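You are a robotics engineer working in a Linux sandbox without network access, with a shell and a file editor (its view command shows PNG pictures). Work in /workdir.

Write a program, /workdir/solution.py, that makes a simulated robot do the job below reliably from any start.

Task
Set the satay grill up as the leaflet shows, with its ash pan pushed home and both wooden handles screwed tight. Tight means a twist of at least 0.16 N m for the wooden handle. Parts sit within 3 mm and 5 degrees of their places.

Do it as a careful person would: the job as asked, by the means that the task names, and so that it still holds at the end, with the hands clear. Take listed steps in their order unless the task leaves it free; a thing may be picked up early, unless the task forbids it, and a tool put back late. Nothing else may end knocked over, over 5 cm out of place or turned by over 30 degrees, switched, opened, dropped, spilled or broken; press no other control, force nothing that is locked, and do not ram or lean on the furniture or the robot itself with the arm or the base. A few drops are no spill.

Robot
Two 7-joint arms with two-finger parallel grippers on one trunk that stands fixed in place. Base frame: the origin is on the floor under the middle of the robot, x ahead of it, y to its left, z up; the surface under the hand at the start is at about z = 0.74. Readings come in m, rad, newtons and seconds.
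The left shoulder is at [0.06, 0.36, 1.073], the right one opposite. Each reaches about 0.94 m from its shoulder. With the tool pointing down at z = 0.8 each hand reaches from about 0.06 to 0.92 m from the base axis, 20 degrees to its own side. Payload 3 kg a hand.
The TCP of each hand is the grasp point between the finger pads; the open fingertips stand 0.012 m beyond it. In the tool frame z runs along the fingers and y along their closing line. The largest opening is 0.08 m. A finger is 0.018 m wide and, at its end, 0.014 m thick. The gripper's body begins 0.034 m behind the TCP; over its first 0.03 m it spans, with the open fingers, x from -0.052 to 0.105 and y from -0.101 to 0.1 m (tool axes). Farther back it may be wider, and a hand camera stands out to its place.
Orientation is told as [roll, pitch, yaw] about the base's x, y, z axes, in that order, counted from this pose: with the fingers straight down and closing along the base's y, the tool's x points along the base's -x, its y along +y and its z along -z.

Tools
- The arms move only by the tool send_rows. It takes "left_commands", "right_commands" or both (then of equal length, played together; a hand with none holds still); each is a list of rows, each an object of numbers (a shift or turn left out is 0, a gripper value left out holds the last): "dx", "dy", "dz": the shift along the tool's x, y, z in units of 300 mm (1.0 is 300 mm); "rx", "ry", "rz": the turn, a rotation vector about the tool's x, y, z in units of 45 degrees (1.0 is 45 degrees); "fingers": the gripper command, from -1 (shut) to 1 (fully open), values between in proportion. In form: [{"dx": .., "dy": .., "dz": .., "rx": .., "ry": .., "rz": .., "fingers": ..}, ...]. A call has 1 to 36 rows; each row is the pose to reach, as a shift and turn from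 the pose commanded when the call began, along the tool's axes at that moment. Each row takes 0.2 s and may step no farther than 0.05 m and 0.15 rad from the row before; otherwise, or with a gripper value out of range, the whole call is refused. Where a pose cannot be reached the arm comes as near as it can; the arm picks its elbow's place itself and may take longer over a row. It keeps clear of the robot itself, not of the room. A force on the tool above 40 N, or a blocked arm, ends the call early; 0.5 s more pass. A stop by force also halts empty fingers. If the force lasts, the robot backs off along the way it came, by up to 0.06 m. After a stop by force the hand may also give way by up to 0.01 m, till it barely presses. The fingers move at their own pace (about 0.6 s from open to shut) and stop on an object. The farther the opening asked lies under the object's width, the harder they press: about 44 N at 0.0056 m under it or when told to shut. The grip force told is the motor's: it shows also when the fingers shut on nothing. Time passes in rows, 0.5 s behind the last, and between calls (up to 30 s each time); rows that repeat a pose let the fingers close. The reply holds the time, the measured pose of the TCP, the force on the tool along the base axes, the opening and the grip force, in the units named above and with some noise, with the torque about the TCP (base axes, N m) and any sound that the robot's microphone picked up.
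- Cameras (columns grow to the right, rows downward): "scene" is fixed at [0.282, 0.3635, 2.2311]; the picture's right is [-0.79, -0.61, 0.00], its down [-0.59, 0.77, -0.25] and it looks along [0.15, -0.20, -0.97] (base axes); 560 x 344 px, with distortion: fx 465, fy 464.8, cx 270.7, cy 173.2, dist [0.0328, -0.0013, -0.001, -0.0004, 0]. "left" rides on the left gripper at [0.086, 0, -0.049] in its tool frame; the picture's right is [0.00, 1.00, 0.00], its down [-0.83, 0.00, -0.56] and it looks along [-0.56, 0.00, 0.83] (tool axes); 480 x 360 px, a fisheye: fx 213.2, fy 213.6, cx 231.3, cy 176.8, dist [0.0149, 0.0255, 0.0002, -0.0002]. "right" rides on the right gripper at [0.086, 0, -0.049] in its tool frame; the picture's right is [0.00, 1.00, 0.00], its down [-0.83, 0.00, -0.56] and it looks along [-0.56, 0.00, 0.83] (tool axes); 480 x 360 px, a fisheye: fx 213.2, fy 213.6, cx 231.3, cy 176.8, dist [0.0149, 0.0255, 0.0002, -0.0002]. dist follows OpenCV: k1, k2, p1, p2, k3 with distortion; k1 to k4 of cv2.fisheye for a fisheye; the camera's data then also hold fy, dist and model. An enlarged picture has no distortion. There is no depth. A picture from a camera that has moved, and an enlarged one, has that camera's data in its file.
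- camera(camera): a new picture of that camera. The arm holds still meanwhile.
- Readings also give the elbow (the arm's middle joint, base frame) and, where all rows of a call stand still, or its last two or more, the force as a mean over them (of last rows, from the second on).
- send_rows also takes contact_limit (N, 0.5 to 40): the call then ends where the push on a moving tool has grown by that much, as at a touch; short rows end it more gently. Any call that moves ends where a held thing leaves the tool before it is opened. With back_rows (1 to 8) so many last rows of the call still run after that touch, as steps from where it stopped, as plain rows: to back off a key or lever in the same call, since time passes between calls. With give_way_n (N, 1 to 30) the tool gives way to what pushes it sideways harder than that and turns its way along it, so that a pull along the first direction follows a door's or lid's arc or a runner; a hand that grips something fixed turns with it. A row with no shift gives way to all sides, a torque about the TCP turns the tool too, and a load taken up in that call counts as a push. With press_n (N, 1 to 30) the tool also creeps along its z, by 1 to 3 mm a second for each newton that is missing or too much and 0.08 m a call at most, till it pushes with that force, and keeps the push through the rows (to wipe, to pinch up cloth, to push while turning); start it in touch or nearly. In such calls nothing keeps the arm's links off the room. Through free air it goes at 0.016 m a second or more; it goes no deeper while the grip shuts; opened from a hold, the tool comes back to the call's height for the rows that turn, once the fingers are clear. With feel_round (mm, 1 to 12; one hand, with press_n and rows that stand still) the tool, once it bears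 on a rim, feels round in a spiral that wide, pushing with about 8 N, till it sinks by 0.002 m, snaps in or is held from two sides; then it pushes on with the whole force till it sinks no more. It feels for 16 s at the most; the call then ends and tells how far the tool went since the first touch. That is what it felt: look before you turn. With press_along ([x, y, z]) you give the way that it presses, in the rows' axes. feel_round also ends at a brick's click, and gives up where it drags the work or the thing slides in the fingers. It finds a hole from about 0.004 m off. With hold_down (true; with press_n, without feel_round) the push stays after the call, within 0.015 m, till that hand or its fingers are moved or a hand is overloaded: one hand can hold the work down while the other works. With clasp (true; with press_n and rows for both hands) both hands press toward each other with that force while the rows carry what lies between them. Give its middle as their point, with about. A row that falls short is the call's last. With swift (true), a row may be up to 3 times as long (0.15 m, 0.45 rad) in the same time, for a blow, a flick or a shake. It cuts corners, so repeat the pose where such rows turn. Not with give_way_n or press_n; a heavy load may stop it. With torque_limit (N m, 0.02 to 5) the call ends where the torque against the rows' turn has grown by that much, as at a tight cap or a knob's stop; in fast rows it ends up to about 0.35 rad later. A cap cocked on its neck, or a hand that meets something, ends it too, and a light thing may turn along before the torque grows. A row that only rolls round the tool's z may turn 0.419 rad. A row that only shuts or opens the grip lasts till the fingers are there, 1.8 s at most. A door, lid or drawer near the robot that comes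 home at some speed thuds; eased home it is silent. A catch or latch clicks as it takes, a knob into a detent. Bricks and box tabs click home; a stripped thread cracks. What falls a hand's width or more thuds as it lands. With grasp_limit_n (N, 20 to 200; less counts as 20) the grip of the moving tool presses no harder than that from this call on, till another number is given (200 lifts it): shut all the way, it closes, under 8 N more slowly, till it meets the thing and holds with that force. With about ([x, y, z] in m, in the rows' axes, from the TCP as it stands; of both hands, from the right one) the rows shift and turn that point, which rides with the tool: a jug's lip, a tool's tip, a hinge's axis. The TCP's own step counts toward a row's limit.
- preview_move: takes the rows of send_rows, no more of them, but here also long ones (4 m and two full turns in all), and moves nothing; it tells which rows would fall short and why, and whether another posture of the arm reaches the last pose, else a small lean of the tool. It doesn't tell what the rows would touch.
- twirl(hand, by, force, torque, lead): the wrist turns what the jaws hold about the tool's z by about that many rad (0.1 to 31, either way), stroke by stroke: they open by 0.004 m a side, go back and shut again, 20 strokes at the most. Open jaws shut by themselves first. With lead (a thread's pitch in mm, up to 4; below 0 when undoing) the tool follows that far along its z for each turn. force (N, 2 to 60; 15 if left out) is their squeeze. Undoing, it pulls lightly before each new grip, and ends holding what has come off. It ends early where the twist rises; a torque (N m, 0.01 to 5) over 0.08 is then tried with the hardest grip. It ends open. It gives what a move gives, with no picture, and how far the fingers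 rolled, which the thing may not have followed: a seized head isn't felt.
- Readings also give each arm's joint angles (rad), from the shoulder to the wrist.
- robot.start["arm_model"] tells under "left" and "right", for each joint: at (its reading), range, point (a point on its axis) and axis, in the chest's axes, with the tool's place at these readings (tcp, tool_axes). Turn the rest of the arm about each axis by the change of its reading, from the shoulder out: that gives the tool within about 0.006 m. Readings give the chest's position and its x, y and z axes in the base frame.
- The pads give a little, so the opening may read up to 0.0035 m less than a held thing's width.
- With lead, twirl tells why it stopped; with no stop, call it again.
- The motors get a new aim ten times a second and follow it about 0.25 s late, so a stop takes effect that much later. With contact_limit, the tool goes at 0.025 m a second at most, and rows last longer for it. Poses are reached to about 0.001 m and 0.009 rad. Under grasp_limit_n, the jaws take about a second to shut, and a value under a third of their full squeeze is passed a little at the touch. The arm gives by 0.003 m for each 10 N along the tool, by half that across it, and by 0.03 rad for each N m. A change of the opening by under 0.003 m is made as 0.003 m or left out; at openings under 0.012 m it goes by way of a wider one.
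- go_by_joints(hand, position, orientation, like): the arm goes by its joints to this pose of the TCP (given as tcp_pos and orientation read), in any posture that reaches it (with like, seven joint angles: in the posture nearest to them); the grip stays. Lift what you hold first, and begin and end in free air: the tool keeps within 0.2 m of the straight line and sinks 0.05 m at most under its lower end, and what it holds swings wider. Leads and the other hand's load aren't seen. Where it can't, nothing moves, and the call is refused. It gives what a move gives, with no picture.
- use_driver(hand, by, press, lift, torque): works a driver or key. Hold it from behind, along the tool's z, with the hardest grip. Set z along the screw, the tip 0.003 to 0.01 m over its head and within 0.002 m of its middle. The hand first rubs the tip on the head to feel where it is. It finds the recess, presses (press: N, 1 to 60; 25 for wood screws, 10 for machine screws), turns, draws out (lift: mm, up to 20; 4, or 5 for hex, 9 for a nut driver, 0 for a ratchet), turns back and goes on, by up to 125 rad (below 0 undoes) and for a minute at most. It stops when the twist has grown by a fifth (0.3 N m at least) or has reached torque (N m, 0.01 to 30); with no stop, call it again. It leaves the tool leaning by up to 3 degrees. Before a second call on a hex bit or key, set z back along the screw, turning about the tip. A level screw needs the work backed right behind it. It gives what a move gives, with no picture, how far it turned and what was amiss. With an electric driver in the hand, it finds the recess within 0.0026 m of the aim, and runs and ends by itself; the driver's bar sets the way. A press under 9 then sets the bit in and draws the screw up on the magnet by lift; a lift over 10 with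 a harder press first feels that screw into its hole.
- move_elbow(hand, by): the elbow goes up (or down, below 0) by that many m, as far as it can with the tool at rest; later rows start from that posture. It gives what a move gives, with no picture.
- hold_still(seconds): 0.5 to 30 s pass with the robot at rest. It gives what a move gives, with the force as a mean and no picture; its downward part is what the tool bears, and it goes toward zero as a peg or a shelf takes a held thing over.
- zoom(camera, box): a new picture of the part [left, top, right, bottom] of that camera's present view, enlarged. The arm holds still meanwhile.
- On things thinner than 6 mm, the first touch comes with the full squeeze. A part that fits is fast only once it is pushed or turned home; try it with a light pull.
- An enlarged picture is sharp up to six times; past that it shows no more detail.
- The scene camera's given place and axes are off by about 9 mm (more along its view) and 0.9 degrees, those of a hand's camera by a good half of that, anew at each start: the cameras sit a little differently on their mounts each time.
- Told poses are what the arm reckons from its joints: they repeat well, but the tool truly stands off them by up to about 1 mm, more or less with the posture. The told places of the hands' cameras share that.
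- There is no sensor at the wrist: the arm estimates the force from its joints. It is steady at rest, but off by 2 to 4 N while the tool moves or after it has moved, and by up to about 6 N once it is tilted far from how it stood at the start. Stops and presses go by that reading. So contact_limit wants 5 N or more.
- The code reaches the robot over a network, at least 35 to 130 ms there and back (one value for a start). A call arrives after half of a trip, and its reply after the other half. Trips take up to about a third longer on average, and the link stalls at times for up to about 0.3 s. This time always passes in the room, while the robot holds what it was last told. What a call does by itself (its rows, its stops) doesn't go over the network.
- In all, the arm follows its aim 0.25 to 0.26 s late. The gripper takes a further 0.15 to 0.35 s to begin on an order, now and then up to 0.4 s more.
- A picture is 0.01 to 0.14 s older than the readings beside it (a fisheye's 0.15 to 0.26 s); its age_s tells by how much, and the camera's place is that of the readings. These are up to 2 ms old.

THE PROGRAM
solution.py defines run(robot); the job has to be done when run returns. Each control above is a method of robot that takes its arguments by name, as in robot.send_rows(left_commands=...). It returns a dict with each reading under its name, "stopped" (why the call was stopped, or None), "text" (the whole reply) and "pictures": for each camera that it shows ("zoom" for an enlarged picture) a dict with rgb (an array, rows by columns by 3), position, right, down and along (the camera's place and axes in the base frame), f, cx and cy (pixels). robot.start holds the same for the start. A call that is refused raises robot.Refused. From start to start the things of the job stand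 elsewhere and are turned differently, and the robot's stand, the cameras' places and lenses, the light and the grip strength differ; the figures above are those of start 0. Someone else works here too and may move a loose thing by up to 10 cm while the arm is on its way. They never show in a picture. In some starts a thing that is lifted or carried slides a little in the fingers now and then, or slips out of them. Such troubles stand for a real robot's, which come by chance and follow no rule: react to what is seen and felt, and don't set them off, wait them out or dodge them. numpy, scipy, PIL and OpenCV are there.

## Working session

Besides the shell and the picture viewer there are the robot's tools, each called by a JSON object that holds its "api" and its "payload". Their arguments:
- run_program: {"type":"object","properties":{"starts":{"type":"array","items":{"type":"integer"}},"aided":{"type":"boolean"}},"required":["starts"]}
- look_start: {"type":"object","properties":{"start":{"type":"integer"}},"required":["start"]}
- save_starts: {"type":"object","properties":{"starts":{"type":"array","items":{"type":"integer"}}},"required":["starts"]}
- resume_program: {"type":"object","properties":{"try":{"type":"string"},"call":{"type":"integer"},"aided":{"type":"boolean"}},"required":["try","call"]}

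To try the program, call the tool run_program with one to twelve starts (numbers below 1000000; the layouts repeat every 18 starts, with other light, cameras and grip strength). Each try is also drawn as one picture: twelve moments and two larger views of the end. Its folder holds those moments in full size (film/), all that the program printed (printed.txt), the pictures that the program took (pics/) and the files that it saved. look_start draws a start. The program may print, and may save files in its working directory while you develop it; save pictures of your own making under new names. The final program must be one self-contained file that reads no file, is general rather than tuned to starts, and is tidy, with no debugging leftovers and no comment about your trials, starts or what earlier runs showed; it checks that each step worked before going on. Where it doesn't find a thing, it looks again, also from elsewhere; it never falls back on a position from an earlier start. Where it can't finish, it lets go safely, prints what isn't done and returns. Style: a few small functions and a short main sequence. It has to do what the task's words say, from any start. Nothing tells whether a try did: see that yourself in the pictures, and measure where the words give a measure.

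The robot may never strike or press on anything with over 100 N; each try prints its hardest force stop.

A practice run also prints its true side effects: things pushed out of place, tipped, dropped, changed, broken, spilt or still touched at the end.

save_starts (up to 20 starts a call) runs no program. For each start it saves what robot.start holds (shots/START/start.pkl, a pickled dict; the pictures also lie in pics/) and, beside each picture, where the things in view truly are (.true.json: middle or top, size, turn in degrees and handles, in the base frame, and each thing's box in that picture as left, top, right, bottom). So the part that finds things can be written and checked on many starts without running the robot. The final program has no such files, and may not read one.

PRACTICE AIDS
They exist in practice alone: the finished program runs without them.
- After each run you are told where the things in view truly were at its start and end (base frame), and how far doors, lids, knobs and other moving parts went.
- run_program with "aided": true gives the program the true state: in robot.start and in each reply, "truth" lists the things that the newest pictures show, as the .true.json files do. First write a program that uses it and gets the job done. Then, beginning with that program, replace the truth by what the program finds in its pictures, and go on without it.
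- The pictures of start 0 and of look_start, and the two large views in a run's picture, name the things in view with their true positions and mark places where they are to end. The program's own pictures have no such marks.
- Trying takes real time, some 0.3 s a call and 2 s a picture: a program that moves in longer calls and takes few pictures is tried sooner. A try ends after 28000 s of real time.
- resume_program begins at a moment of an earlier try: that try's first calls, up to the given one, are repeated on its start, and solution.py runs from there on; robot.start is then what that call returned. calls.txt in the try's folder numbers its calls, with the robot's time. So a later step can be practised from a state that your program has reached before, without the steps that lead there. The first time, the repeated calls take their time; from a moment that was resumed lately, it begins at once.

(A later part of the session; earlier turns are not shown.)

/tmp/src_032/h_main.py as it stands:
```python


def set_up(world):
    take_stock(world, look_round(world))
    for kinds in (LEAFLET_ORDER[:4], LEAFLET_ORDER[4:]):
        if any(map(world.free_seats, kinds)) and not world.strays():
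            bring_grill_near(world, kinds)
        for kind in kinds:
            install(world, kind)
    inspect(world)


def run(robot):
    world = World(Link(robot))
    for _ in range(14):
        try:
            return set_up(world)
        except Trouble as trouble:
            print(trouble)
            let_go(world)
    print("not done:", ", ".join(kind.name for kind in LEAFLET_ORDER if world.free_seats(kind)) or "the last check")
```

```bash
cd /workdir; cat src/c_vision.py src/d_finding.py
```

```text
# ---------------------------------------------------------------- pictures

GAMMA = 2.2
FAR = 9


class View:
    """A picture from an arm's camera, and the hand that may hide things in it."""

    def __init__(self, picture, arm):
        self.picture, self.arm, self.told = picture, arm, camera_pose(picture)
        self.hand, self.correction = (arm.hand, arm.pose), np.eye(4)
        self.image = cv2.GaussianBlur((picture["rgb"].astype(np.float32) + 25) ** GAMMA, (0, 0), 0.7)
        self.grain = np.median(steps_in(np.log(self.image))) + 0.01

    @property
    def pose(self):
        return self.correction @ self.told @ self.arm.mount_error

    def pixels(self, points):
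        return project(self.picture, points)

    def trace(self, shape, pose, shown):
        """The pixels of some of a shape's edge points (pose: camera frame), and the edges' directions there."""
        pixels, ahead = (self.pixels(apply(pose, points.astype(pose.dtype)[shown]))
                         for points in (shape.points, shape.points + 0.5 * MM * shape.tangents))
        return pixels, unit(ahead - pixels)

    def inside(self, pixels):
        height, width = self.image.shape[:2]
        framed = ((pixels > 3) & (pixels < (width - 4, height - 4))).all(-1)
        return framed & (norm(pixels - (self.picture["cx"], self.picture["cy"]), axis=-1) < 1.12 * self.picture["f"])

    def sample(self, image, pixels):
        pixels = pixels.astype(np.float32)
        return cv2.remap(image, pixels, None, cv2.INTER_LINEAR, borderMode=cv2.BORDER_REPLICATE)

    def hidden(self, points, blocks):
        """Whether each point (camera frame) lies behind one of the given shapes."""
        result = np.zeros(len(points), bool)
        for shape, pose in blocks:
            into = inv(pose) @ self.pose
            result |= shape.hides(apply(into, points), into[:3, 3], 1 * MM)
        return result

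    def depths(self, shape, pose, reach):
        """How far off the shape is at each pixel, grown by about that much."""
        points, image = apply(inv(self.pose) @ pose, shape.cloud), np.full(self.image.shape[:2], FAR, np.float32)
        points = points[np.argsort(-norm(points, axis=1))]
        points = points[points[:, 2] > 0.025]
        for (u, v), depth in zip(self.pixels(points).round().astype(int), norm(points, axis=1)):
            cv2.circle(image, (u, v), round(reach * self.picture["f"] / depth), depth, -1)
        return image


def camera_pose(picture):
    pose = shift(*picture["position"])
    axes = np.c_[picture["right"], picture["down"], picture["along"]]
    pose[:3, :3] = Rotation.from_matrix(axes).as_matrix()
    return pose


def project(picture, points):
    """The pixels of points that are given in the camera's frame, in a fisheye or an enlarged picture."""
    angle = np.arctan2(norm(points[..., :2], axis=-1, keepdims=True), points[..., 2:])
    if "dist" in picture:
        radius = angle * (1 + sum(k * angle ** (2 * i + 2) for i, k in enumerate(picture["dist"])))
    else:
        radius = np.tan(angle.clip(max=1.5))
    return unit(points[..., :2]) * radius * (picture["f"], picture.get("fy", picture["f"])) + (picture["cx"], picture["cy"])


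def steps_in(colours):
    return norm(colours[:, 2:] - colours[:, :-2], axis=2)


def edges_across(view, pixels, along, reach):
    """The edges on a line across each pixel: their ratings from 0 to 1 and their exact offsets."""
    line = pixels[:, None] + np.arange(-reach - 1, reach + 2)[:, None] * along[:, None, ::-1] * (1, -1)
    colours = sum(view.sample(view.image, line + k * along[:, None]) for k in (-2, 0, 2))
    step, contrast = steps_in(colours), steps_in(np.log(colours)) / view.grain
    left, right = np.roll(step, 1, 1), np.roll(step, -1, 1)
    peak = (step > left) & (step >= right)
    peak[:, [0, -1]] = False
    offsets = np.where(peak, (right - left) / (2 * (2 * step - left - right) + 1e-6), 0)
    return peak * contrast ** 2 / (contrast ** 2 + 14), offsets + np.arange(-reach, reach + 1)


def contrast_along(view, shape, poses):
    """The mean contrast across all edges of a flat shape, at each of the poses."""
    pixels, along = view.trace(shape, inv(view.pose) @ poses, slice(None))
    one, other = (view.sample(view.image, pixels + along[..., ::-1] * (side, -side)) for side in (1, -1))
    return norm(np.log(one / other), axis=2).mean(1)


def measure(shape, view, placing, blocks, x, reach):
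    """For each edge point that shows: the edges across it, and how many pixels it moves
    across per unit of each unknown."""
    pose = placing(x, view)
    shown = shape.outline(inv(pose)[:3, 3])
    shown = shown[view.inside(view.pixels(apply(pose, shape.points[shown])))]
    shown = shown[~view.hidden(apply(pose, shape.points[shown]), blocks)]
    if not len(shown):
        return np.zeros((0, 2 * reach + 1)), np.zeros((0, 2 * reach + 1)), np.zeros((0, len(x)))
    points, (pixels, along) = shape.points[shown], view.trace(shape, pose, shown)
    moves = [view.pixels(apply(placing(x + step, view), points)) - pixels for step in np.eye(len(x)) * 0.01]
    return *edges_across(view, pixels, along, reach), (moves * along[:, ::-1] * (1, -1)).sum(-1).T / 0.01


def search_edges(peaks, slopes):
    """A shrinking random search for the change of the unknowns that meets the most edges."""
    random, size, reach = np.random.default_rng(0), slopes.shape[1], peaks.shape[1] // 2
    mean, spread = np.zeros(size), np.eye(size)
    rows = np.arange(len(peaks))
    for _ in range(10):
        width = np.sqrt(((slopes @ spread) * slopes).sum(1).mean())
        smooth = gaussian_filter1d(peaks, max(0.7, width / 6), axis=1, mode="constant")
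        tries = np.vstack([mean, random.multivariate_normal(mean, spread, 500)])
        columns = np.clip((tries @ slopes.T).round().astype(int) + reach, 0, 2 * reach)
        best = tries[np.argsort(-smooth[rows, columns].mean(1))[:25]]
        mean, spread = best[:8].mean(0), 0.7 * np.cov(best.T) + 0.2 * spread
    return mean


def fit(sights, size):
    """Fits shapes to the edges in pictures. A sight is a shape, a view, placing(x, view) and what
    may hide the shape. The placing is the shape's pose in the camera's frame for unknowns x, each
    expected within about 1. Gives x and the share of the edges that were found."""
    x, share = np.zeros(size), 0.0
    for reach, width in [(60, None), (6, 2.0), (5, 1.2), (4, 0.8), (4, 0.8)]:
        peaks, offsets, slopes = map(np.vstack, zip(*(measure(*sight, x, reach) for sight in sights)))
        if len(peaks) < 12:
            return x, 0.0
        if width is None:
            few = slice(None, None, 1 + len(peaks) // 1200)
            x = search_edges(peaks[few], slopes[few])
            continue
        change = np.zeros(size)
        for _ in range(6):
            weights = peaks * np.exp(-0.5 * ((offsets - (slopes @ change)[:, None]) / width) ** 2)
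            normal = slopes.T @ (slopes * weights.sum(1)[:, None]) + 4 * np.eye(size)
            change = np.linalg.solve(normal, slopes.T @ (weights * offsets).sum(1) - 4 * x)
        x, share = x + change, (weights.max(1) > 0.25).mean()
    return x, share


def fit_pose(shape, pose, views, axes, spread, blocks=()):
    """Fits a pose that may be off by about the spread: mm along and degrees about the axes."""
    free = np.diag(spread * MM_AND_DEG)[np.array(spread) > 0]

    def moved(x):
        return axes @ nudge(x @ free) @ inv(axes) @ pose

    def placing(x, view):
        return inv(view.pose) @ moved(x)

    x, share = fit([(shape, view, placing, [view.hand, *blocks]) for view in views], len(free))
    return moved(x), share


# ---------------------------------------------------------------- finding things

TABLE = 0.74
CELL = 3 * MM
CORNER = np.array([0.15, -0.85])
CELLS = CORNER + CELL * np.indices((360, 620)).transpose(1, 2, 0)
STAND = (abs(CELLS) < (0.2, 0.54)).all(-1)
PIT = 200
MARGINS = (2, 5, 9, 14)
CROWDING = np.array([np.inf, 3, 1, 0.3, 0])
SEEN, GLIMPSED = 0.45, 0.25


@dataclass(eq=False)
class Thing:
    """A thing and its pose; seat is its place in the grill's frame once it is fitted."""
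    kind: Kind
    pose: np.ndarray
    seat: np.ndarray = None

    @property
    def body(self):
        return self.kind.shape, self.pose

    @property
    def middle(self):
        return apply(self.pose, self.kind.shape.middle)[0]


def on_table(pose):
    return flat(*pose[:2, 3], TABLE, yaw_of(pose))


def ramp(values, start, end):
    return np.clip((values - start) / (end - start), 0, 1)


def plane_at(height, cells=CELLS):
    return np.dstack([cells, np.full(cells.shape[:2], TABLE + height * MM)])


def colours_in(view):
    """How much each pixel looks like each stuff, judged against the table's own colour."""
    light = np.log(cv2.GaussianBlur(view.picture["rgb"].astype(np.float32), (0, 0), 0.8) + 8)
    tint = light - light[..., 1:2] * np.float32([1, 0, 1])
    if view.arm.table_tint is None:
        pixels = view.pixels(apply(inv(view.pose), plane_at(0)[110:240:3, 110:490:3]))
        view.arm.table_tint = np.median(view.sample(tint, pixels)[view.inside(pixels)], 0)
    red, bright, blue = (tint - view.arm.table_tint).transpose(2, 0, 1)
    colours = {"table": ramp(blue, 0.22, 0.1) * ramp(abs(red), 0.16, 0.08),
               "wood": ramp(red + blue / 4, 0.09, 0.17) * ramp(red, -0.02, 0.06),
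               "blue": ramp(blue - red, 0.75, 0.95) * ramp(blue, 0.45, 0.6)}
    colours["metal"] = 1 - sum(colours.values()).clip(max=1)
    colours["dark"] = colours["metal"] * ramp(bright, -0.6, -1.0)
    return colours


def footprint(shape, pose):
    """The cells that the shape covers, in a square with the pose's place in its middle."""
    half = int(norm(apply(pose, shape.cloud)[:, :2], axis=1).max() / CELL) + 6
    image = np.zeros((8 * half + 4, 8 * half + 4), np.float32)
    for solid in shape.solids:
        corners = (apply(pose, solid)[:, 1::-1] / CELL + half + 0.5) * 4
        cv2.fillConvexPoly(image, cv2.convexHull(corners.astype(np.int32)), 1)
    return cv2.resize(image, None, fx=0.25, fy=0.25, interpolation=cv2.INTER_AREA)


def disc(radius):
    return cv2.getStructuringElement(cv2.MORPH_ELLIPSE, (2 * radius + 1, 2 * radius + 1))


def values_at(grid, points, step=CELL):
    cells = ((points[..., :2] - CORNER) / step).astype(int)
    return grid.take(np.ravel_multi_index(cells.T, grid.shape, mode="clip")).T


class Relief:
    """The heights of things on a millimetre grid, grown by several margins."""

    def __init__(self, things, heaps):
        heights = np.full(3 * np.array(heaps.shape), -PIT, np.int16)
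        solids = [apply(thing.pose, solid) for thing in things for solid in thing.kind.shape.solids]
        for solid in sorted(solids, key=lambda solid: solid[:, 2].max()):
            corners = ((solid[:, :2] - CORNER) / MM).round().astype(np.int32)[:, ::-1]
            cv2.fillConvexPoly(heights, cv2.convexHull(corners), round((solid[:, 2].max() - TABLE) / MM))
        heights = np.maximum(heights, heaps.astype(np.int16).repeat(3, 0).repeat(3, 1))
        self.floors = []
        for margin, more in zip(MARGINS, np.diff(MARGINS, prepend=0)):
            heights = cv2.dilate(heights, disc(more))
            self.floors.append(heights + np.where(heights > 0, margin, 3).astype(np.int16))

    def crowding(self, cloud, poses, over=0.0):
        """How much speaks against each pose of the points; without end where they would touch."""
        poses = (shift(*-CORNER, over - TABLE) @ np.reshape(poses, (-1, 4, 4)) / MM).astype(np.float32)
        result = np.zeros(len(poses))
        for i, pose in enumerate(poses):
            x, y, z = pose[:3, :3] @ cloud.T.astype(np.float32) + pose[:3, 3:]
            cells = np.ravel_multi_index((x.astype(int), y.astype(int)), self.floors[0].shape, mode="clip")
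            result[i] = CROWDING[sum((z >= floor.take(cells)).all() for floor in self.floors)]
        return result

    def dropped(self, cloud, poses):
        """The poses, each lowered or raised till the points just bear on something."""
        points = apply(poses, cloud)
        floors = values_at(self.floors[0], points, MM) - MARGINS[0]
        poses[:, 2, 3] += (TABLE + floors * MM - points[..., 2]).max(1)
        return poses


def scattered(shape, poses, random, slide, tilt, yaw):
    """Each pose shifted and turned about the shape's middle at random, by about that much."""
    noise = random.normal(size=(len(poses), 6)) * np.c_[slide, slide, slide, tilt, tilt, yaw]
    turns = Rotation.from_rotvec(noise[:, 3:] * (0, 0, 1)) * Rotation.from_rotvec(noise[:, 3:] * (1, 1, 0))
    moved = poses.copy()
    moved[:, :3, :3] = turns.as_matrix() @ poses[:, :3, :3]
    moved[:, :3, 3] += noise[:, :3] + (poses - moved)[:, :3, :3] @ shape.middle
    return moved


@cache
def outlines(shape):
    """Directions all round a shape, and some of the edge points that show from each."""
    directions = Rotation.create_group("I").apply(unit(np.array([0.13, 0.31, 0.94])))
    shown = [shape.outline(shape.middle + 0.4 * direction) for direction in directions]
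    return directions, np.array([some[np.linspace(0, len(some) - 1, 48).astype(int)] for some in shown])


class Clues:
    """What a view shows beside the things that are struck out: colours, edges, and how far it is free.
    An edge is a vector at twice its angle, so that it does not matter which of its sides is brighter."""

    def __init__(self, view):
        self.view, self.colours = view, colours_in(view)
        self.free = FAR * view.inside(np.indices(view.image.shape[1::-1]).T).astype(np.float32, order="C")
        light = np.log(view.image) / np.float32(4 * view.grain)
        squares = ((cv2.Sobel(light, -1, 1, 0) + 1j * cv2.Sobel(light, -1, 0, 1)) ** 2).sum(2)
        self.edges = np.dstack([squares.real, squares.imag]) / (abs(squares)[..., None] + 14)
        self.strike(*view.hand, [], 8 * MM)

    def strike(self, shape, pose, blocks, reach=4 * MM):
        placed = inv(self.view.pose) @ pose
        shown = shape.outline(inv(placed)[:3, 3])
        shown = shown[~self.view.hidden(apply(placed, shape.points[shown]), blocks)]
        pixels, along = self.view.trace(shape, placed, shown)
        cv2.polylines(self.edges, np.stack([pixels - along, pixels + along], 1).round().astype(np.int32), False, 0, 3)
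        self.free = np.minimum(self.free, self.view.depths(shape, pose, reach))

    def match(self, kind, poses, blur):
        """How well the view agrees with a thing at each of the poses."""
        view, shape, placed = self.view, kind.shape, (inv(self.view.pose) @ poses).astype(np.float32)
        directions, shown = outlines(shape)
        shown = shown[((inv(placed)[:, :3, 3] - shape.middle) @ directions.T).argmax(1)]
        pixels, along = view.trace(shape, placed, shown)
        seen = norm(apply(placed, shape.points[shown]), axis=2) < view.sample(self.free, pixels) + 8 * MM
        x, y = np.moveaxis(along, 2, 0)
        edges = dot(view.sample(cv2.GaussianBlur(self.edges, (0, 0), blur), pixels), np.dstack([y * y - x * x, -2 * x * y]))
        stuff = view.sample(self.colours[kind.colour], 0.7 * pixels + 0.3 * pixels.mean(1, keepdims=True))
        return (seen * edges[..., 0]).mean(1) * (0.1 + (seen * stuff).sum(1) / (seen.sum(1) + 1))


class Overview:
    """The table as many views show it. What is known is struck out, and earlier heaps are left aside."""

    def __init__(self, views, heaps):
        self.views, self.clues, self.known = views, [Clues(view) for view in views], []
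        bare = cv2.erode((self.level(0, "table")[0] > 0.6).astype(np.uint8), disc(2))
        patches = cv2.findContours(bare, cv2.RETR_EXTERNAL, cv2.CHAIN_APPROX_SIMPLE)[0]
        outline = np.vstack([patch for patch in patches if cv2.contourArea(patch) > max(map(cv2.contourArea, patches)) / 6])
        self.top = cv2.fillConvexPoly(0 * bare, cv2.boxPoints(cv2.minAreaRect(outline)).astype(np.int32), 1)
        self.open = cv2.erode(self.top * (heaps == 0), disc(2), borderValue=0)

    def strike(self, *things):
        self.known += things
        for thing, clues in product(things, self.clues):
            clues.strike(*thing.body, [other.body for other in things if other is not thing])

    def level(self, height, *colours):
        """For each cell at that height: the share of the views that show each colour there."""
        points, sums = plane_at(height), 0
        for view, clues in zip(self.views, self.clues):
            near, mask = apply(inv(view.pose), points).astype(np.float32), np.float32(clues.free == FAR)
            layers = np.dstack([mask * clues.colours[colour] for colour in colours] + [mask])
            weight = ramp(norm(near, axis=-1, keepdims=True), 0.85, 0.35) ** 2
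            sums = sums + weight * view.sample(layers, view.pixels(near))
        return ((sums[..., :-1] + 0.01) / (sums[..., -1:] + 0.02)).astype(np.float32).transpose(2, 0, 1)

    def match(self, kind, poses, blur=1):
        """How well the five most telling views agree with a thing at each of the poses."""
        points = apply(poses, kind.shape.sketch[::4])
        clear = (values_at(self.open, points) * (points[..., 2] > TABLE - 4 * MM)).mean(1)
        return clear * np.sort([clues.match(kind, poses, blur) for clues in self.clues], 0)[-5:].mean(0).clip(0)

    def guesses(self, kind, count):
        """For each way to rest: where the footprint best matches the kind's colour, with table round it."""
        stuff, table = self.level(kind.height, kind.colour, "table")
        stuff, table = stuff ** 3 * self.open, np.maximum(1 - (1 - table) ** 3, 1 - self.top)
        for rest in kind.rests:
            poses = [turn(z=yaw * DEG) @ rest for yaw in range(0, kind.period_on(rest), 3)]
            best, which = 0 * stuff, np.zeros(stuff.shape, int)
            for index, pose in enumerate(poses):
                inner = footprint(kind.shape, pose)
                rim = cv2.dilate(inner, disc(4)) - cv2.dilate(inner, disc(1))
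                score = cv2.filter2D(stuff, -1, inner / inner.sum()) * cv2.filter2D(table, -1, rim / rim.sum())
                which[score > best], best = index, np.maximum(best, score)
            for _ in range(count):
                i, j = np.unravel_index(best.argmax(), best.shape)
                yield shift(*CELLS[i, j], TABLE) @ poses[which[i, j]], best[i, j]
                cv2.circle(best, (j, i), 25 if kind is GRILL else 7, 0, -1)

    def accept(self, kind, fits, least):
        """Strikes out the best of the fits, if it is rated that well."""
        ratings = [share * self.match(kind, pose[None])[0] ** 0.5 for pose, share in fits]
        if max(ratings, default=0) > least:
            pose = fits[np.argmax(ratings)][0]
            if kind is POT:
                pose = max(pose, pose @ MOUTH @ turn(x=PI), key=self.hollowness)
            self.strike(Thing(kind, kind.upright(pose)))

    def hollowness(self, pot):
        """How dark the pot's mouth shows. Its outline alone is the same from both ends."""
        weights, darks = [], []
        for view, clues in zip(self.views, self.clues):
            mouth = inv(view.pose) @ pot @ MOUTH
            pixel = view.pixels(mouth[None, None, :3, 3])
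            shown = view.sample(clues.free, pixel).item() > norm(mouth[:3, 3])
            weights.append(shown * max(0, -unit(mouth[:3, 3]) @ mouth[:3, 2]) ** 2)
            darks.append(1 / view.sample(view.image, pixel).sum() ** 0.5)
        return np.dot(weights, darks) / (sum(weights) + 0.05)

    def find_on_table(self, kind, least=0.4):
        fits = []
        for pose, score in self.guesses(kind, 3):
            for guess in (pose, reversed_end_for_end(kind, pose))[:1 + (kind.period_on(pose) == 360)]:
                fitted, share = fit_resting(kind, guess, self.views, self.known)
                fits.append((fitted, share * score ** 0.5))
        self.accept(kind, fits, least)

    def find_shield_in_block(self):
        blocks = [thing.body for thing in self.known]
        self.accept(SHIELD, [fit_pose(SHIELD.shape, pose @ place(0, 0, 8), self.views, pose, (15, 1, 0, 0, 0, 0.5), blocks)
                             for shape, pose in blocks if shape is BLOCK.shape], 0.3)

    def candidates(self, kind, hints):
        """Drops the shape in many ways round the hints, and breeds the poses that match best."""
        random, shape, count = np.random.default_rng(), kind.shape, 30000
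        starts = [*hints, *(on_table(hint) @ rest for hint in hints for rest in kind.rests)]
        sizes = np.exp(random.uniform(np.log([5 * MM, DEG, 2 * DEG]), np.log([0.12, 1.6, 2]), (count, 3)))
        poses = scattered(shape, random.choice(starts, count), random, *sizes.T)
        relief = Relief(self.known, 0 * self.open)
        poses = np.vstack([hints, in_batches(lambda some: relief.dropped(shape.sketch, some), poses, 3000)])
        scores = in_batches(lambda some: self.match(kind, some, 3), poses, 6000)
        for kept, size, blur in [(400, 10, 3), (200, 7, 2.5), (100, 6, 2), (50, 4, 1.5), (25, 3, 1), (10, 2, 1)]:
            sizes = np.tile(np.linspace(0, size * MM, 6000 // kept), kept)
            poses = poses[np.argsort(-scores)[:kept]].repeat(6000 // kept, 0)
            poses = scattered(shape, poses, random, sizes, sizes / shape.radius, sizes / shape.radius)
            scores = self.match(kind, poses, blur).reshape(kept, -1)
            poses, scores = poses.reshape(kept, -1, 4, 4)[range(kept), scores.argmax(1)], scores.max(1)
        return [*poses, *hints]

    def find_anywhere(self, kind, hints):
        """Seeks a thing in any pose, such as one that has fallen onto something."""
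        hints, blocks = hints + [guess for guess, _ in self.guesses(kind, 1)], [thing.body for thing in self.known]
        self.accept(kind, [fit_freely(kind, pose, self.views, blocks, 2) for pose in self.candidates(kind, hints)], 0.15)

    def heaps(self):
        """Heights (mm) to keep over the other things on the table. They may rise toward the back;
        the widest one, the leaflet, does so steeply. Between the table and the robot's stand the hands may go lower."""
        table = self.level(0, "table")[0]
        doubtful, covered = (cv2.morphologyEx(self.top * (table < limit), cv2.MORPH_OPEN, disc(3)) for limit in (0.55, 0.25))
        labels = cv2.connectedComponents(doubtful)[1] * covered
        outlines = [cv2.convexHull(cv2.findNonZero(np.uint8(labels == label))) for label in np.unique(labels)[1:]]
        heights = np.zeros(table.shape)
        for rank, outline in enumerate(sorted(outlines, key=lambda outline: -np.ptp(outline[..., 0]))):
            inside = cv2.fillConvexPoly(0 * covered, outline, 1)
            depth = inside.cumsum(0) * CELL / MM
            heights = np.maximum(heights, inside * (25 + 0.4 * depth if rank else 12 + 2 * depth))
        front = cv2.dilate(self.top, disc(3)).argmax(0)
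        front[front == 0] = np.median(front[front > 0])
        return np.where(STAND, 15, heights.clip(max=280) - PIT * (np.c_[:len(heights)] < front))


def reversed_end_for_end(kind, pose):
    pivot = shift(*apply(pose, kind.shape.cloud).mean(0))
    return pivot @ turn(z=PI) @ inv(pivot) @ pose


def fit_resting(kind, pose, views, others, slack=4):
    """Fits a thing that keeps its height and may be off by some millimetres."""
    spread = (slack, slack, 0, 0, 0, (kind.period_on(pose) > 1) * min(8, slack * MM / kind.shape.radius / DEG))
    axes = shift(*apply(pose, kind.shape.middle)[0])
    return fit_pose(kind.shape, pose, views, axes, spread, [other.body for other in others])


def fit_freely(kind, pose, views, blocks, slack):
    """Fits a thing that may be off by about that many millimetres, in any direction."""
    degrees = min(2 * slack, slack * MM / kind.shape.radius / DEG)
    spread = (slack, slack, slack, degrees, degrees, degrees * (kind.spin > 30))
    return fit_pose(kind.shape, pose, views, pose @ shift(*kind.shape.middle), spread, blocks)


def calibrate(views, grill):
    """Fits the grill and the open fingertips together with how each camera sits on its hand."""
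    arms = list(dict.fromkeys(view.arm for view in views))
    spreads = np.array([(4, 4, 1, 0, 0, 1.5)] + [(3.5, 3.5, 6, 0.35, 0.35, 0.35)] * len(arms)) * MM_AND_DEG

    def poses(x):
        return [nudge(twist) for twist in x.reshape(-1, 6) * spreads]

    def tool_placing(x, view):
        return inv(view.arm.mount @ poses(x)[1 + arms.index(view.arm)])

    def grill_placing(x, view):
        return inv(view.told @ poses(x)[1 + arms.index(view.arm)]) @ grill @ poses(x)[0]

    x, share = fit([(GRILL.shape, view, grill_placing, [view.hand]) for view in views]
                   + [(FINGERTIPS, view, tool_placing, []) for view in views], spreads.size)
    change, *errors = poses(x)
    return on_table(grill @ change), share, dict(zip(arms, errors))
```

```bash
cd /workdir; cat src/g_steps.py src/h_main.py
```

```text
# ---------------------------------------------------------------- looking and travelling

LOOKOUTS = [(0.52, 0.12, 1.05, 0), (0.62, -0.08, 1.03, 55), (0.73, 0.06, 1.03, -180), (0.73, 0.42, 1.05, -90),
            (0.5, 0.52, 1.08, 0)]
SEARCH_ORDER = [GRATE, PAN, LOG, POT, LID, HANDLE, BAR, SHIELD]
COVERS = {GRATE: LOG, LOG: BAR, POT: LID}
WORK_SPACE = box((-215, 215), (-115, 60), (20, 150)) * MM


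def travel(world, arm, target):
    """Takes the hand and its load to a pose, if need be by way of its parking place."""
    relief, other = world.relief(arm.load), world.other_arm(arm).balls
    lowest = 0.06 if arm.load else 0.15
    for stops in ([target], [arm.parked, target]):
        ways = [find_way(arm, a, b, relief, arm.cloud, other, lowest) for a, b in zip([arm.pose, *stops], stops)]
        if all(ways):
            arm.follow(sum(ways, []))
            return arm.lift_elbow()
    arm.mishaps.append(target)
    raise Trouble(f"the {arm.name} hand has no clear way")


def park(world, *arms):
    for arm in arms:
        if gap(arm.pose, arm.parked)[0] > 0.01:
            travel(world, arm, arm.parked)
        arm.untwist()
        if arm.reading("opening") < 0.075:
            arm.grip(0.08)


def look_round(world):
    """Pictures of the whole table, each time from somewhat other places."""
    views, aside = [], shift(*next(world.variations))
    park(world, *world.arms)
    for arm in world.arms:
        for x, y, z, yaw in LOOKOUTS:
            travel(world, arm, aside @ flat(x, arm.side * y, z, arm.side * yaw * DEG) @ DOWN)
            views.append(arm.look())
        park(world, arm)
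        views.append(arm.look())
    return views


def find_grill(world, views):
    """Finds the grill; the first time, it also serves to calibrate the cameras."""
    guesses = [guess for guess, _ in Overview(views, world.heaps).guesses(GRILL, 3)]
    guesses += [reversed_end_for_end(GRILL, guesses[0])] + [on_table(grill.pose) for grill in world.all(GRILL)]
    if world.things:
        pose, share = max((fit_resting(GRILL, guess, views, []) for guess in guesses), key=lambda fit: fit[1])
    else:
        fits = [calibrate(views, guess) for guess in guesses]
        fits.append(calibrate(views, max(fits, key=lambda fit: fit[1])[0]))
        pose, share, errors = max(fits, key=lambda fit: fit[1])
        for arm in world.arms:
            arm.mount_error = errors[arm]
    if share < SEEN:
        raise Trouble("the grill was not found")
    world.things = world.things or [Thing(GRILL, pose)]
    world.put_grill(pose)


def missing(things):
    return [kind for kind in SEARCH_ORDER for _ in kind.seats[sum(thing.kind is kind for thing in things):]]


def take_stock(world, views):
    """Finds everything anew. What does not rest on the table is sought round where it last was."""
    find_grill(world, views)
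    overview = Overview(views, world.heaps)
    overview.strike(*world.whole_grill())
    for kind in missing(overview.known):
        overview.find_on_table(kind)
    overview.find_on_table(BLOCK, 0.12)
    if SHIELD in missing(overview.known):
        overview.find_shield_in_block()
    for kind in missing(overview.known):
        overview.find_anywhere(kind, world.hints(kind))
    if lost := missing(overview.known):
        raise Trouble(f"a {lost[0].name} was not found")
    world.things = overview.known
    check_fitted(world, views)
    world.heaps, world.top = overview.heaps(), overview.top


def fast(world, thing):
    """Whether a fitted thing is screwed tight, shut in by the grill or covered by another."""
    covered = any(other.seat is not None for other in world.all(COVERS.get(thing.kind)))
    return covered or (thing.kind in (HANDLE, PAN) and thing is not world.untight)


def check_fitted(world, views):
    """Looks whether the fitted things that can come out are still in place. Those low in the grill may be hidden."""
    for thing in [thing for thing in world.whole_grill()[1:] if not fast(world, thing)]:
        (_, kept), (pose, share) = (fit_freely(thing.kind, thing.pose, views, world.blocks(thing), slack) for slack in (0.6, 2))
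        gone = max(kept, share) < GLIMPSED and thing.kind not in (GRATE, LOG)
        if gone or (share > max(0.62, kept + 0.12) and not near(thing.kind, pose, thing.pose, 4, 5)):
            thing.seat = None
            raise Trouble(f"the {thing.kind.name} has left its place")


def refit(world, thing, views, slack=2):
    """Corrects the pose of a loose thing that should still be about where it was."""
    pose, share = fit_resting(thing.kind, thing.pose, views, world.others(thing), slack)
    if share < GLIMPSED:
        raise Trouble(f"the {thing.kind.name} is no longer where it was")
    if thing is world.grill:
        world.put_grill(pose)
    else:
        thing.pose = pose


def fit_grill(world, view, slack=4):
    level = on_table(world.grill.pose)
    spread = (slack, slack, 1.2, 0.2, 0.2, slack / 4)
    return fit_pose(GRILL.shape, level, [view], level @ place(0, 0, 70), spread, world.blocks(world.grill))


def look_at_grill(world, arm):
    """Refits the grill. Gives the arm's own view of it and one from the other arm that agrees with that."""
    own, side = arm.look(), world.other_arm(arm).zoom(apply(world.grill.pose, WORK_SPACE))
    from_side, share = fit_grill(world, side)
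    if share < SEEN:
        raise Trouble("the grill is no longer where it was")
    world.put_grill(from_side)
    pose, share = fit_grill(world, own)
    if share > GLIMPSED:
        world.put_grill(pose)
        side.correction = pose @ inv(from_side)
    return [own, side]


def refit_load(world, arm, views):
    """Sees how the load lies between the fingers."""
    thing = arm.load
    as_before, slid = (fit_pose(thing.kind.shape, arm.pose @ arm.held, views, arm.pose, spread, world.blocks(thing))
                       for spread in ((1.2, 0.5, 1, 0.3, 1, 0.3), (6, 0.6, 4, 0.5, 5, 0.3)))
    pose, share = slid if slid[1] > as_before[1] + 0.05 else as_before
    sunk = (inv(arm.pose) @ pose @ inv(arm.held))[2, 3]
    if share > GLIMPSED:
        thing.pose, arm.held = pose, inv(arm.pose) @ pose
    if share <= GLIMPSED or sunk > 0.012:
        raise Trouble(f"the {thing.kind.name} does not lie well in the fingers")


def near(kind, pose, other, millimetres, degrees):
    distance, angle = gap(pose @ shift(*kind.shape.middle), other @ shift(*kind.shape.middle))
    return distance < millimetres * MM and angle < degrees * DEG


def check_seated(world, thing, views):
    """Looks whether a fitted thing is in its place. If it shows elsewhere, it is loose again."""
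    pose, share = fit_freely(thing.kind, thing.pose, views, world.blocks(thing), 1.5)
    if share > SEEN and near(thing.kind, pose, thing.pose, 2.7, 4.5):
        return
    other, more = fit_freely(thing.kind, thing.pose, views, world.blocks(thing), 6)
    pose, share = (other, more) if more > share + 0.05 else (pose, share)
    if share < GLIMPSED:
        thing.seat = None
        raise Trouble(f"the {thing.kind.name} is not in its place")
    if not near(thing.kind, pose, thing.pose, 2.7, 4.5):
        thing.pose, thing.seat = pose, None


# ---------------------------------------------------------------- picking up and putting down

def way_out(world, thing):
    """The shift that frees a thing: upward or, for an ash pan in its slot, outward."""
    slot = world.grill.pose @ PAN.seats[0]
    if thing.kind is PAN and abs(thing.pose - slot)[2, 3] < 0.012 and near(PAN, thing.pose, slot, 95, 20):
        return slot @ place(*PAN.entry) @ inv(thing.pose)
    return shift(z=0.03)


def pick(world, move):
    thing, arm, grasp = move.thing, move.arm, move.grasp
    thing.pose = move.start
    park(world, world.other_arm(arm))
    arm.grip(grasp.opening * MM)
    travel(world, arm, before(thing.pose @ grasp.taking, 0.06))
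    refit(world, thing, [arm.look()])
    arm.settle(before(thing.pose @ grasp.taking, 0.03))
    refit(world, thing, [arm.look()])
    if not arm.feel(thing.pose @ grasp.taking, 2):
        raise Trouble(f"the hand met something on its way to the {thing.kind.name}")
    if not arm.close_on(grasp):
        raise Trouble(f"the fingers missed the {thing.kind.name}")
    arm.load, arm.held, arm.taken_at = thing, inv(grasp.pose), thing.pose
    arm.follow(straight(arm.pose, way_out(world, thing) @ arm.pose, 0.007))
    refit_load(world, arm, [arm.look()])


def release(arm, opening):
    if arm.load:
        arm.load.pose, arm.load = arm.pose @ arm.held, None
    arm.grip(opening * MM)


def withdraw(arm):
    arm.follow(straight(arm.pose, HOVER @ arm.pose, 0.012))


def put_aside(world, move):
    arm, thing = move.arm, move.thing
    travel(world, arm, shift(z=0.03) @ move.end @ inv(arm.held))
    refit_load(world, arm, [arm.look()])
    arm.settle(shift(z=0.015) @ move.end @ inv(arm.held))
    if not arm.feel(shift(z=-1 * MM) @ move.end @ inv(arm.held), 5):
        raise Trouble(f"the {thing.kind.name} could not be put down")
    release(arm, move.grasp.opening)
    thing.pose = move.end
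    withdraw(arm)


def slide(world, stroke):
    """Draws the flat shield along the table under the open fingertips."""
    thing, arm, tools = stroke.thing, stroke.arm, stroke.tools
    park(world, world.other_arm(arm))
    arm.grip(0.08)
    travel(world, arm, HOVER @ tools[0])
    refit(world, thing, [arm.look()])
    if not arm.feel(shift(z=-2 * MM) @ tools[0], 5):
        raise Trouble(f"the hand met something on its way to the {thing.kind.name}")
    arm.follow(tools, press_n=9)
    thing.pose = stroke.end
    withdraw(arm)
    refit(world, thing, [arm.look()], 10)


def line_up(world, arm, within):
    """Brings the load to a pose in the grill's frame, by sight."""
    for _ in range(4):
        refit_load(world, arm, look_at_grill(world, arm))
        close = near(arm.load.kind, arm.load.pose, world.grill.pose @ within, 2.5, 1.5)
        arm.settle(world.grill.pose @ within @ inv(arm.held))
        if close:
            return
    raise Trouble(f"the {arm.load.kind.name} could not be lined up")


def push_home(world, arm, within):
    """Pushes the load lightly into its place and looks whether it is there."""
    kind, outward = arm.load.kind, unit(np.array(arm.load.kind.entry))
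    felt_home = arm.feel(world.grill.pose @ place(*-2.5 * outward) @ within @ inv(arm.held), 3.5)
    refit_load(world, arm, look_at_grill(world, arm))
    short = (apply(inv(world.grill.pose), arm.load.middle) - apply(within, kind.shape.middle))[0] @ outward
    return short < (2 + felt_home * (kind is LOG)) * MM and near(kind, arm.load.pose, world.grill.pose @ within, 4, 4)


def feel_onto_stud(world, arm, within):
    seat = world.grill.pose @ within
    if not arm.feel(shift(z=4 * MM) @ seat @ inv(arm.held), 3):
        arm.link.call("send_rows", **{f"{arm.name}_commands": [{}] * 4}, press_n=10, feel_round=4)
    return (arm.pose @ arm.held)[2, 3] - seat[2, 3] < 7 * MM


def insert(world, arm, within):
    """Takes the load into its place. Where that fails, it backs out and aims a little differently."""
    kind = arm.load.kind
    aside = 1.5 if kind in (HANDLE, POT, LID) else 0.5
    for along, across in ((0, 0), (0, 0.7), (aside, 0), (-aside, 0), (0, -1), (0, 0)):
        aim = place(*np.array([along, 0, 0]) + across * np.cross(unit(np.array(kind.entry)), (1, 0, 0))) @ within
        line_up(world, arm, place(*kind.entry) @ aim)
        outside = arm.pose
        with suppress(Trouble):
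            if (feel_onto_stud if kind is HANDLE else push_home)(world, arm, aim):
                return
        arm.follow(straight(arm.pose, outside, 0.004))
    raise Trouble(f"the {kind.name} did not go into its place")


def screw_tight(world, arm):
    """Turns the handle between the fingers till the twist has risen to well over what is asked."""
    for _ in range(3):
        if stopped := arm.link.call("twirl", hand=arm.name, by=25, lead=1.25, torque=0.3)["stopped"]:
            break
    if "rose to the torque" not in str(stopped):
        raise Trouble(f"the handle did not get tight ({stopped})")
    world.untight = None


def screw_again(world, handle):
    """Comes back to a handle whose screwing was cut short."""
    costs = world.seat_holds(HANDLE, handle.seat, world.relief(handle))[:, 0, :, 0]
    side, spin = np.unravel_index(costs.argmin(), costs.shape)
    arm, hold = world.arms[side], handle.seat @ HANDLE.spins[spin] @ HANDLE.grasps[0].pose
    park(world, *world.arms)
    arm.grip(0.05)
    travel(world, arm, HOVER @ world.grill.pose @ hold)
    look_at_grill(world, arm)
    arm.settle(shift(z=0.035) @ world.grill.pose @ hold)
    if not arm.feel(world.grill.pose @ hold, 2):
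        raise Trouble("the hand met something on its way to the handle")
    screw_tight(world, arm)
    withdraw(arm)
    check_seated(world, handle, look_at_grill(world, arm))


def look_along(world, arm, bar):
    """Looks down on one end of a fitted bar. Gives how far the bar lies off along its length."""
    cameras = bar.pose @ BAR.spins[:, None] @ [place(-180, 0, 150) @ DOWN @ turn(y=tilt * DEG) for tilt in (-20, 0, 20)]
    tools = cameras.reshape(-1, 4, 4) @ shift(*-arm.mount[:3, 3])
    best = np.argmin(world.strain(arm, tools, world.relief()) + [gap(arm.pose, tool)[1] / 4 for tool in tools])
    travel(world, arm, tools[best])
    view = arm.look()
    world.put_grill(fit_grill(world, view, 1.5)[0])
    tries = BAR.spins[best // 3] @ [place(x / 5, y / 2, 0) for x in range(-30, 31) for y in range(-3, 4)]
    contrast = contrast_along(view, BAR_END, bar.pose @ tries)
    return tries[contrast.argmax(), 0, 3] * (contrast.max() > 0.6)


def centre_bar(world, move, holding):
    """A bar has play along its length. The hand takes hold of it again and slides it to the middle."""
    arm, bar = move.arm, move.thing
    for _ in range(4):
        if abs(off := look_along(world, arm, bar)) < 1.3 * MM:
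            return
        travel(world, arm, HOVER @ holding)
        if arm.feel(holding, 2) and arm.close_on(move.grasp):
            arm.settle(shift(*-off * bar.pose[:3, 0]) @ arm.pose)
        release(arm, move.grasp.opening)
        withdraw(arm)
    bar.seat = None


def fit_in(world, move):
    arm, thing = move.arm, move.thing
    within = inv(world.grill.pose) @ move.end
    travel(world, arm, world.entry(move) @ inv(arm.held))
    insert(world, arm, within)
    release(arm, move.grasp.opening)
    holding = flat(*thing.pose[:3, 3], yaw_of(thing.pose)) @ move.grasp.pose if thing.kind is HANDLE else arm.pose
    thing.pose, thing.seat = world.grill.pose @ within, move.seat
    if thing.kind is HANDLE:
        world.untight = thing
        arm.settle(holding)
        screw_tight(world, arm)
    withdraw(arm)
    check_seated(world, thing, look_at_grill(world, arm))
    if thing.kind is BAR and thing.seat is not None:
        centre_bar(world, move, holding)


def move_both(world, changes, **options):
    return world.link.drive({arm: [change @ arm.pose for change in changes] for arm in world.arms}, **options)


def carry_grill(world, carry):
    """Both hands take the grill and set it down elsewhere."""
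    grill, hands = world.grill, list(zip(world.arms, carry.grips))
    world.put_grill(on_table(grill.pose))
    park(world, *world.arms)
    for arm, grip in hands:
        arm.grip(grip.opening * MM)
        travel(world, arm, HOVER @ grill.pose @ grip.pose)
    refit(world, grill, [arm.look() for arm in world.arms])
    for arm, grip in hands:
        arm.settle(shift(z=0.035) @ grill.pose @ grip.pose)
        if not arm.feel(grill.pose @ grip.pose, 2):
            raise Trouble("the hand met something on its way to the grill")
    if not all([arm.close_on(grip) for arm, grip in hands]):
        raise Trouble("the fingers missed the grill")
    end = on_table(carry.path[-1])
    poses = [*straight(grill.pose, carry.path[0], 0.004), *carry.path, *straight(carry.path[-1], end, 0.004)]
    if stopped := move_both(world, [pose @ inv(grill.pose) for pose in poses]):
        held = max((arm.pose @ inv(grip.pose) for arm, grip in hands), key=lambda pose: pose[2, 3])
        move_both(world, straight(shift(), shift(z=TABLE - held[2, 3]), 0.004), contact_limit=25)
        world.put_grill(on_table(held))
        raise Trouble(f"the grill could not be carried ({stopped})")
    world.put_grill(end)
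    for arm, grip in hands:
        arm.grip(grip.opening * MM)
    move_both(world, straight(shift(), HOVER, 0.012))
    refit(world, grill, [arm.look() for arm in world.arms])


def let_go(world):
    """Sets down what a hand still holds, if it can where it came from, and takes the hands up."""
    for arm in world.arms:
        if gap(arm.pose, arm.parked)[0] > 0.01:
            arm.mishaps.append(arm.pose)
        if arm.load and arm.reading("opening") > 1 * MM:
            with suppress(Trouble):
                travel(world, arm, shift(z=0.03) @ arm.taken_at @ inv(arm.held))
                refit_load(world, arm, [arm.look()])
                arm.settle(shift(z=0.022) @ arm.taken_at @ inv(arm.held))
            arm.feel(shift(z=TABLE - 2 * MM - apply(arm.pose, arm.cloud)[:, 2].min()) @ arm.pose, 5)
        elif arm.load:
            world.fallen.append(Thing(arm.load.kind, arm.pose @ arm.held))
        release(arm, np.clip(arm.reading("opening") / MM + 8, 14, 80))
    for arm in world.arms:
        with suppress(Trouble):
            arm.follow(straight(arm.pose, raised(arm.pose, TABLE + 0.19), 0.012))


def perform(world, move):
    if isinstance(move, Stroke):
        return slide(world, move)
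    pick(world, move)
    (put_aside if move.seat is None else fit_in)(world, move)


def bring_grill_near(world, kinds):
    """Carries the grill to where the hands can fit these things, after clearing away what it would hem in."""
    clearing, carries = plan_grill(world, kinds)
    for move in clearing:
        perform(world, move)
    for carry in carries:
        carry_grill(world, carry)


def install(world, kind):
    """Brings all things of a kind to their seats."""
    for _ in range(10):
        if not world.free_seats(kind):
            return
        if not (move := world.plan_move(kind)):
            break
        perform(world, move)
    raise Trouble(f"no way was found to fit the {kind.name}")


def inspect(world):
    """With the hands clear, looks from both sides whether all that shows is still in its place."""
    park(world, *world.arms)
    views = [arm.zoom(apply(world.grill.pose, WORK_SPACE)) for arm in world.arms]
    for view in views:
        pose, share = fit_grill(world, view)
        if share < SEEN:
            raise Trouble("the grill is no longer where it was")
        view.correction = world.grill.pose @ inv(pose)
    check_fitted(world, views)


def set_up(world):
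    take_stock(world, look_round(world))
    if world.untight in world.whole_grill():
        screw_again(world, world.untight)
    for kinds in (LEAFLET_ORDER[:4], LEAFLET_ORDER[4:]):
        if any(map(world.free_seats, kinds)) and not world.strays():
            bring_grill_near(world, kinds)
        for kind in kinds:
            install(world, kind)
    inspect(world)


def run(robot):
    world, troubles = World(Link(robot)), []
    while len(troubles) < 16 and max(map(troubles.count, troubles), default=0) < 6:
        try:
            return set_up(world)
        except Trouble as trouble:
            print(trouble)
            troubles.append(str(trouble))
            let_go(world)
    undone = [kind.name for kind in LEAFLET_ORDER if world.free_seats(kind) or (kind is HANDLE and world.untight)]
    print("not done:", ", ".join(undone) or "the last check")
```

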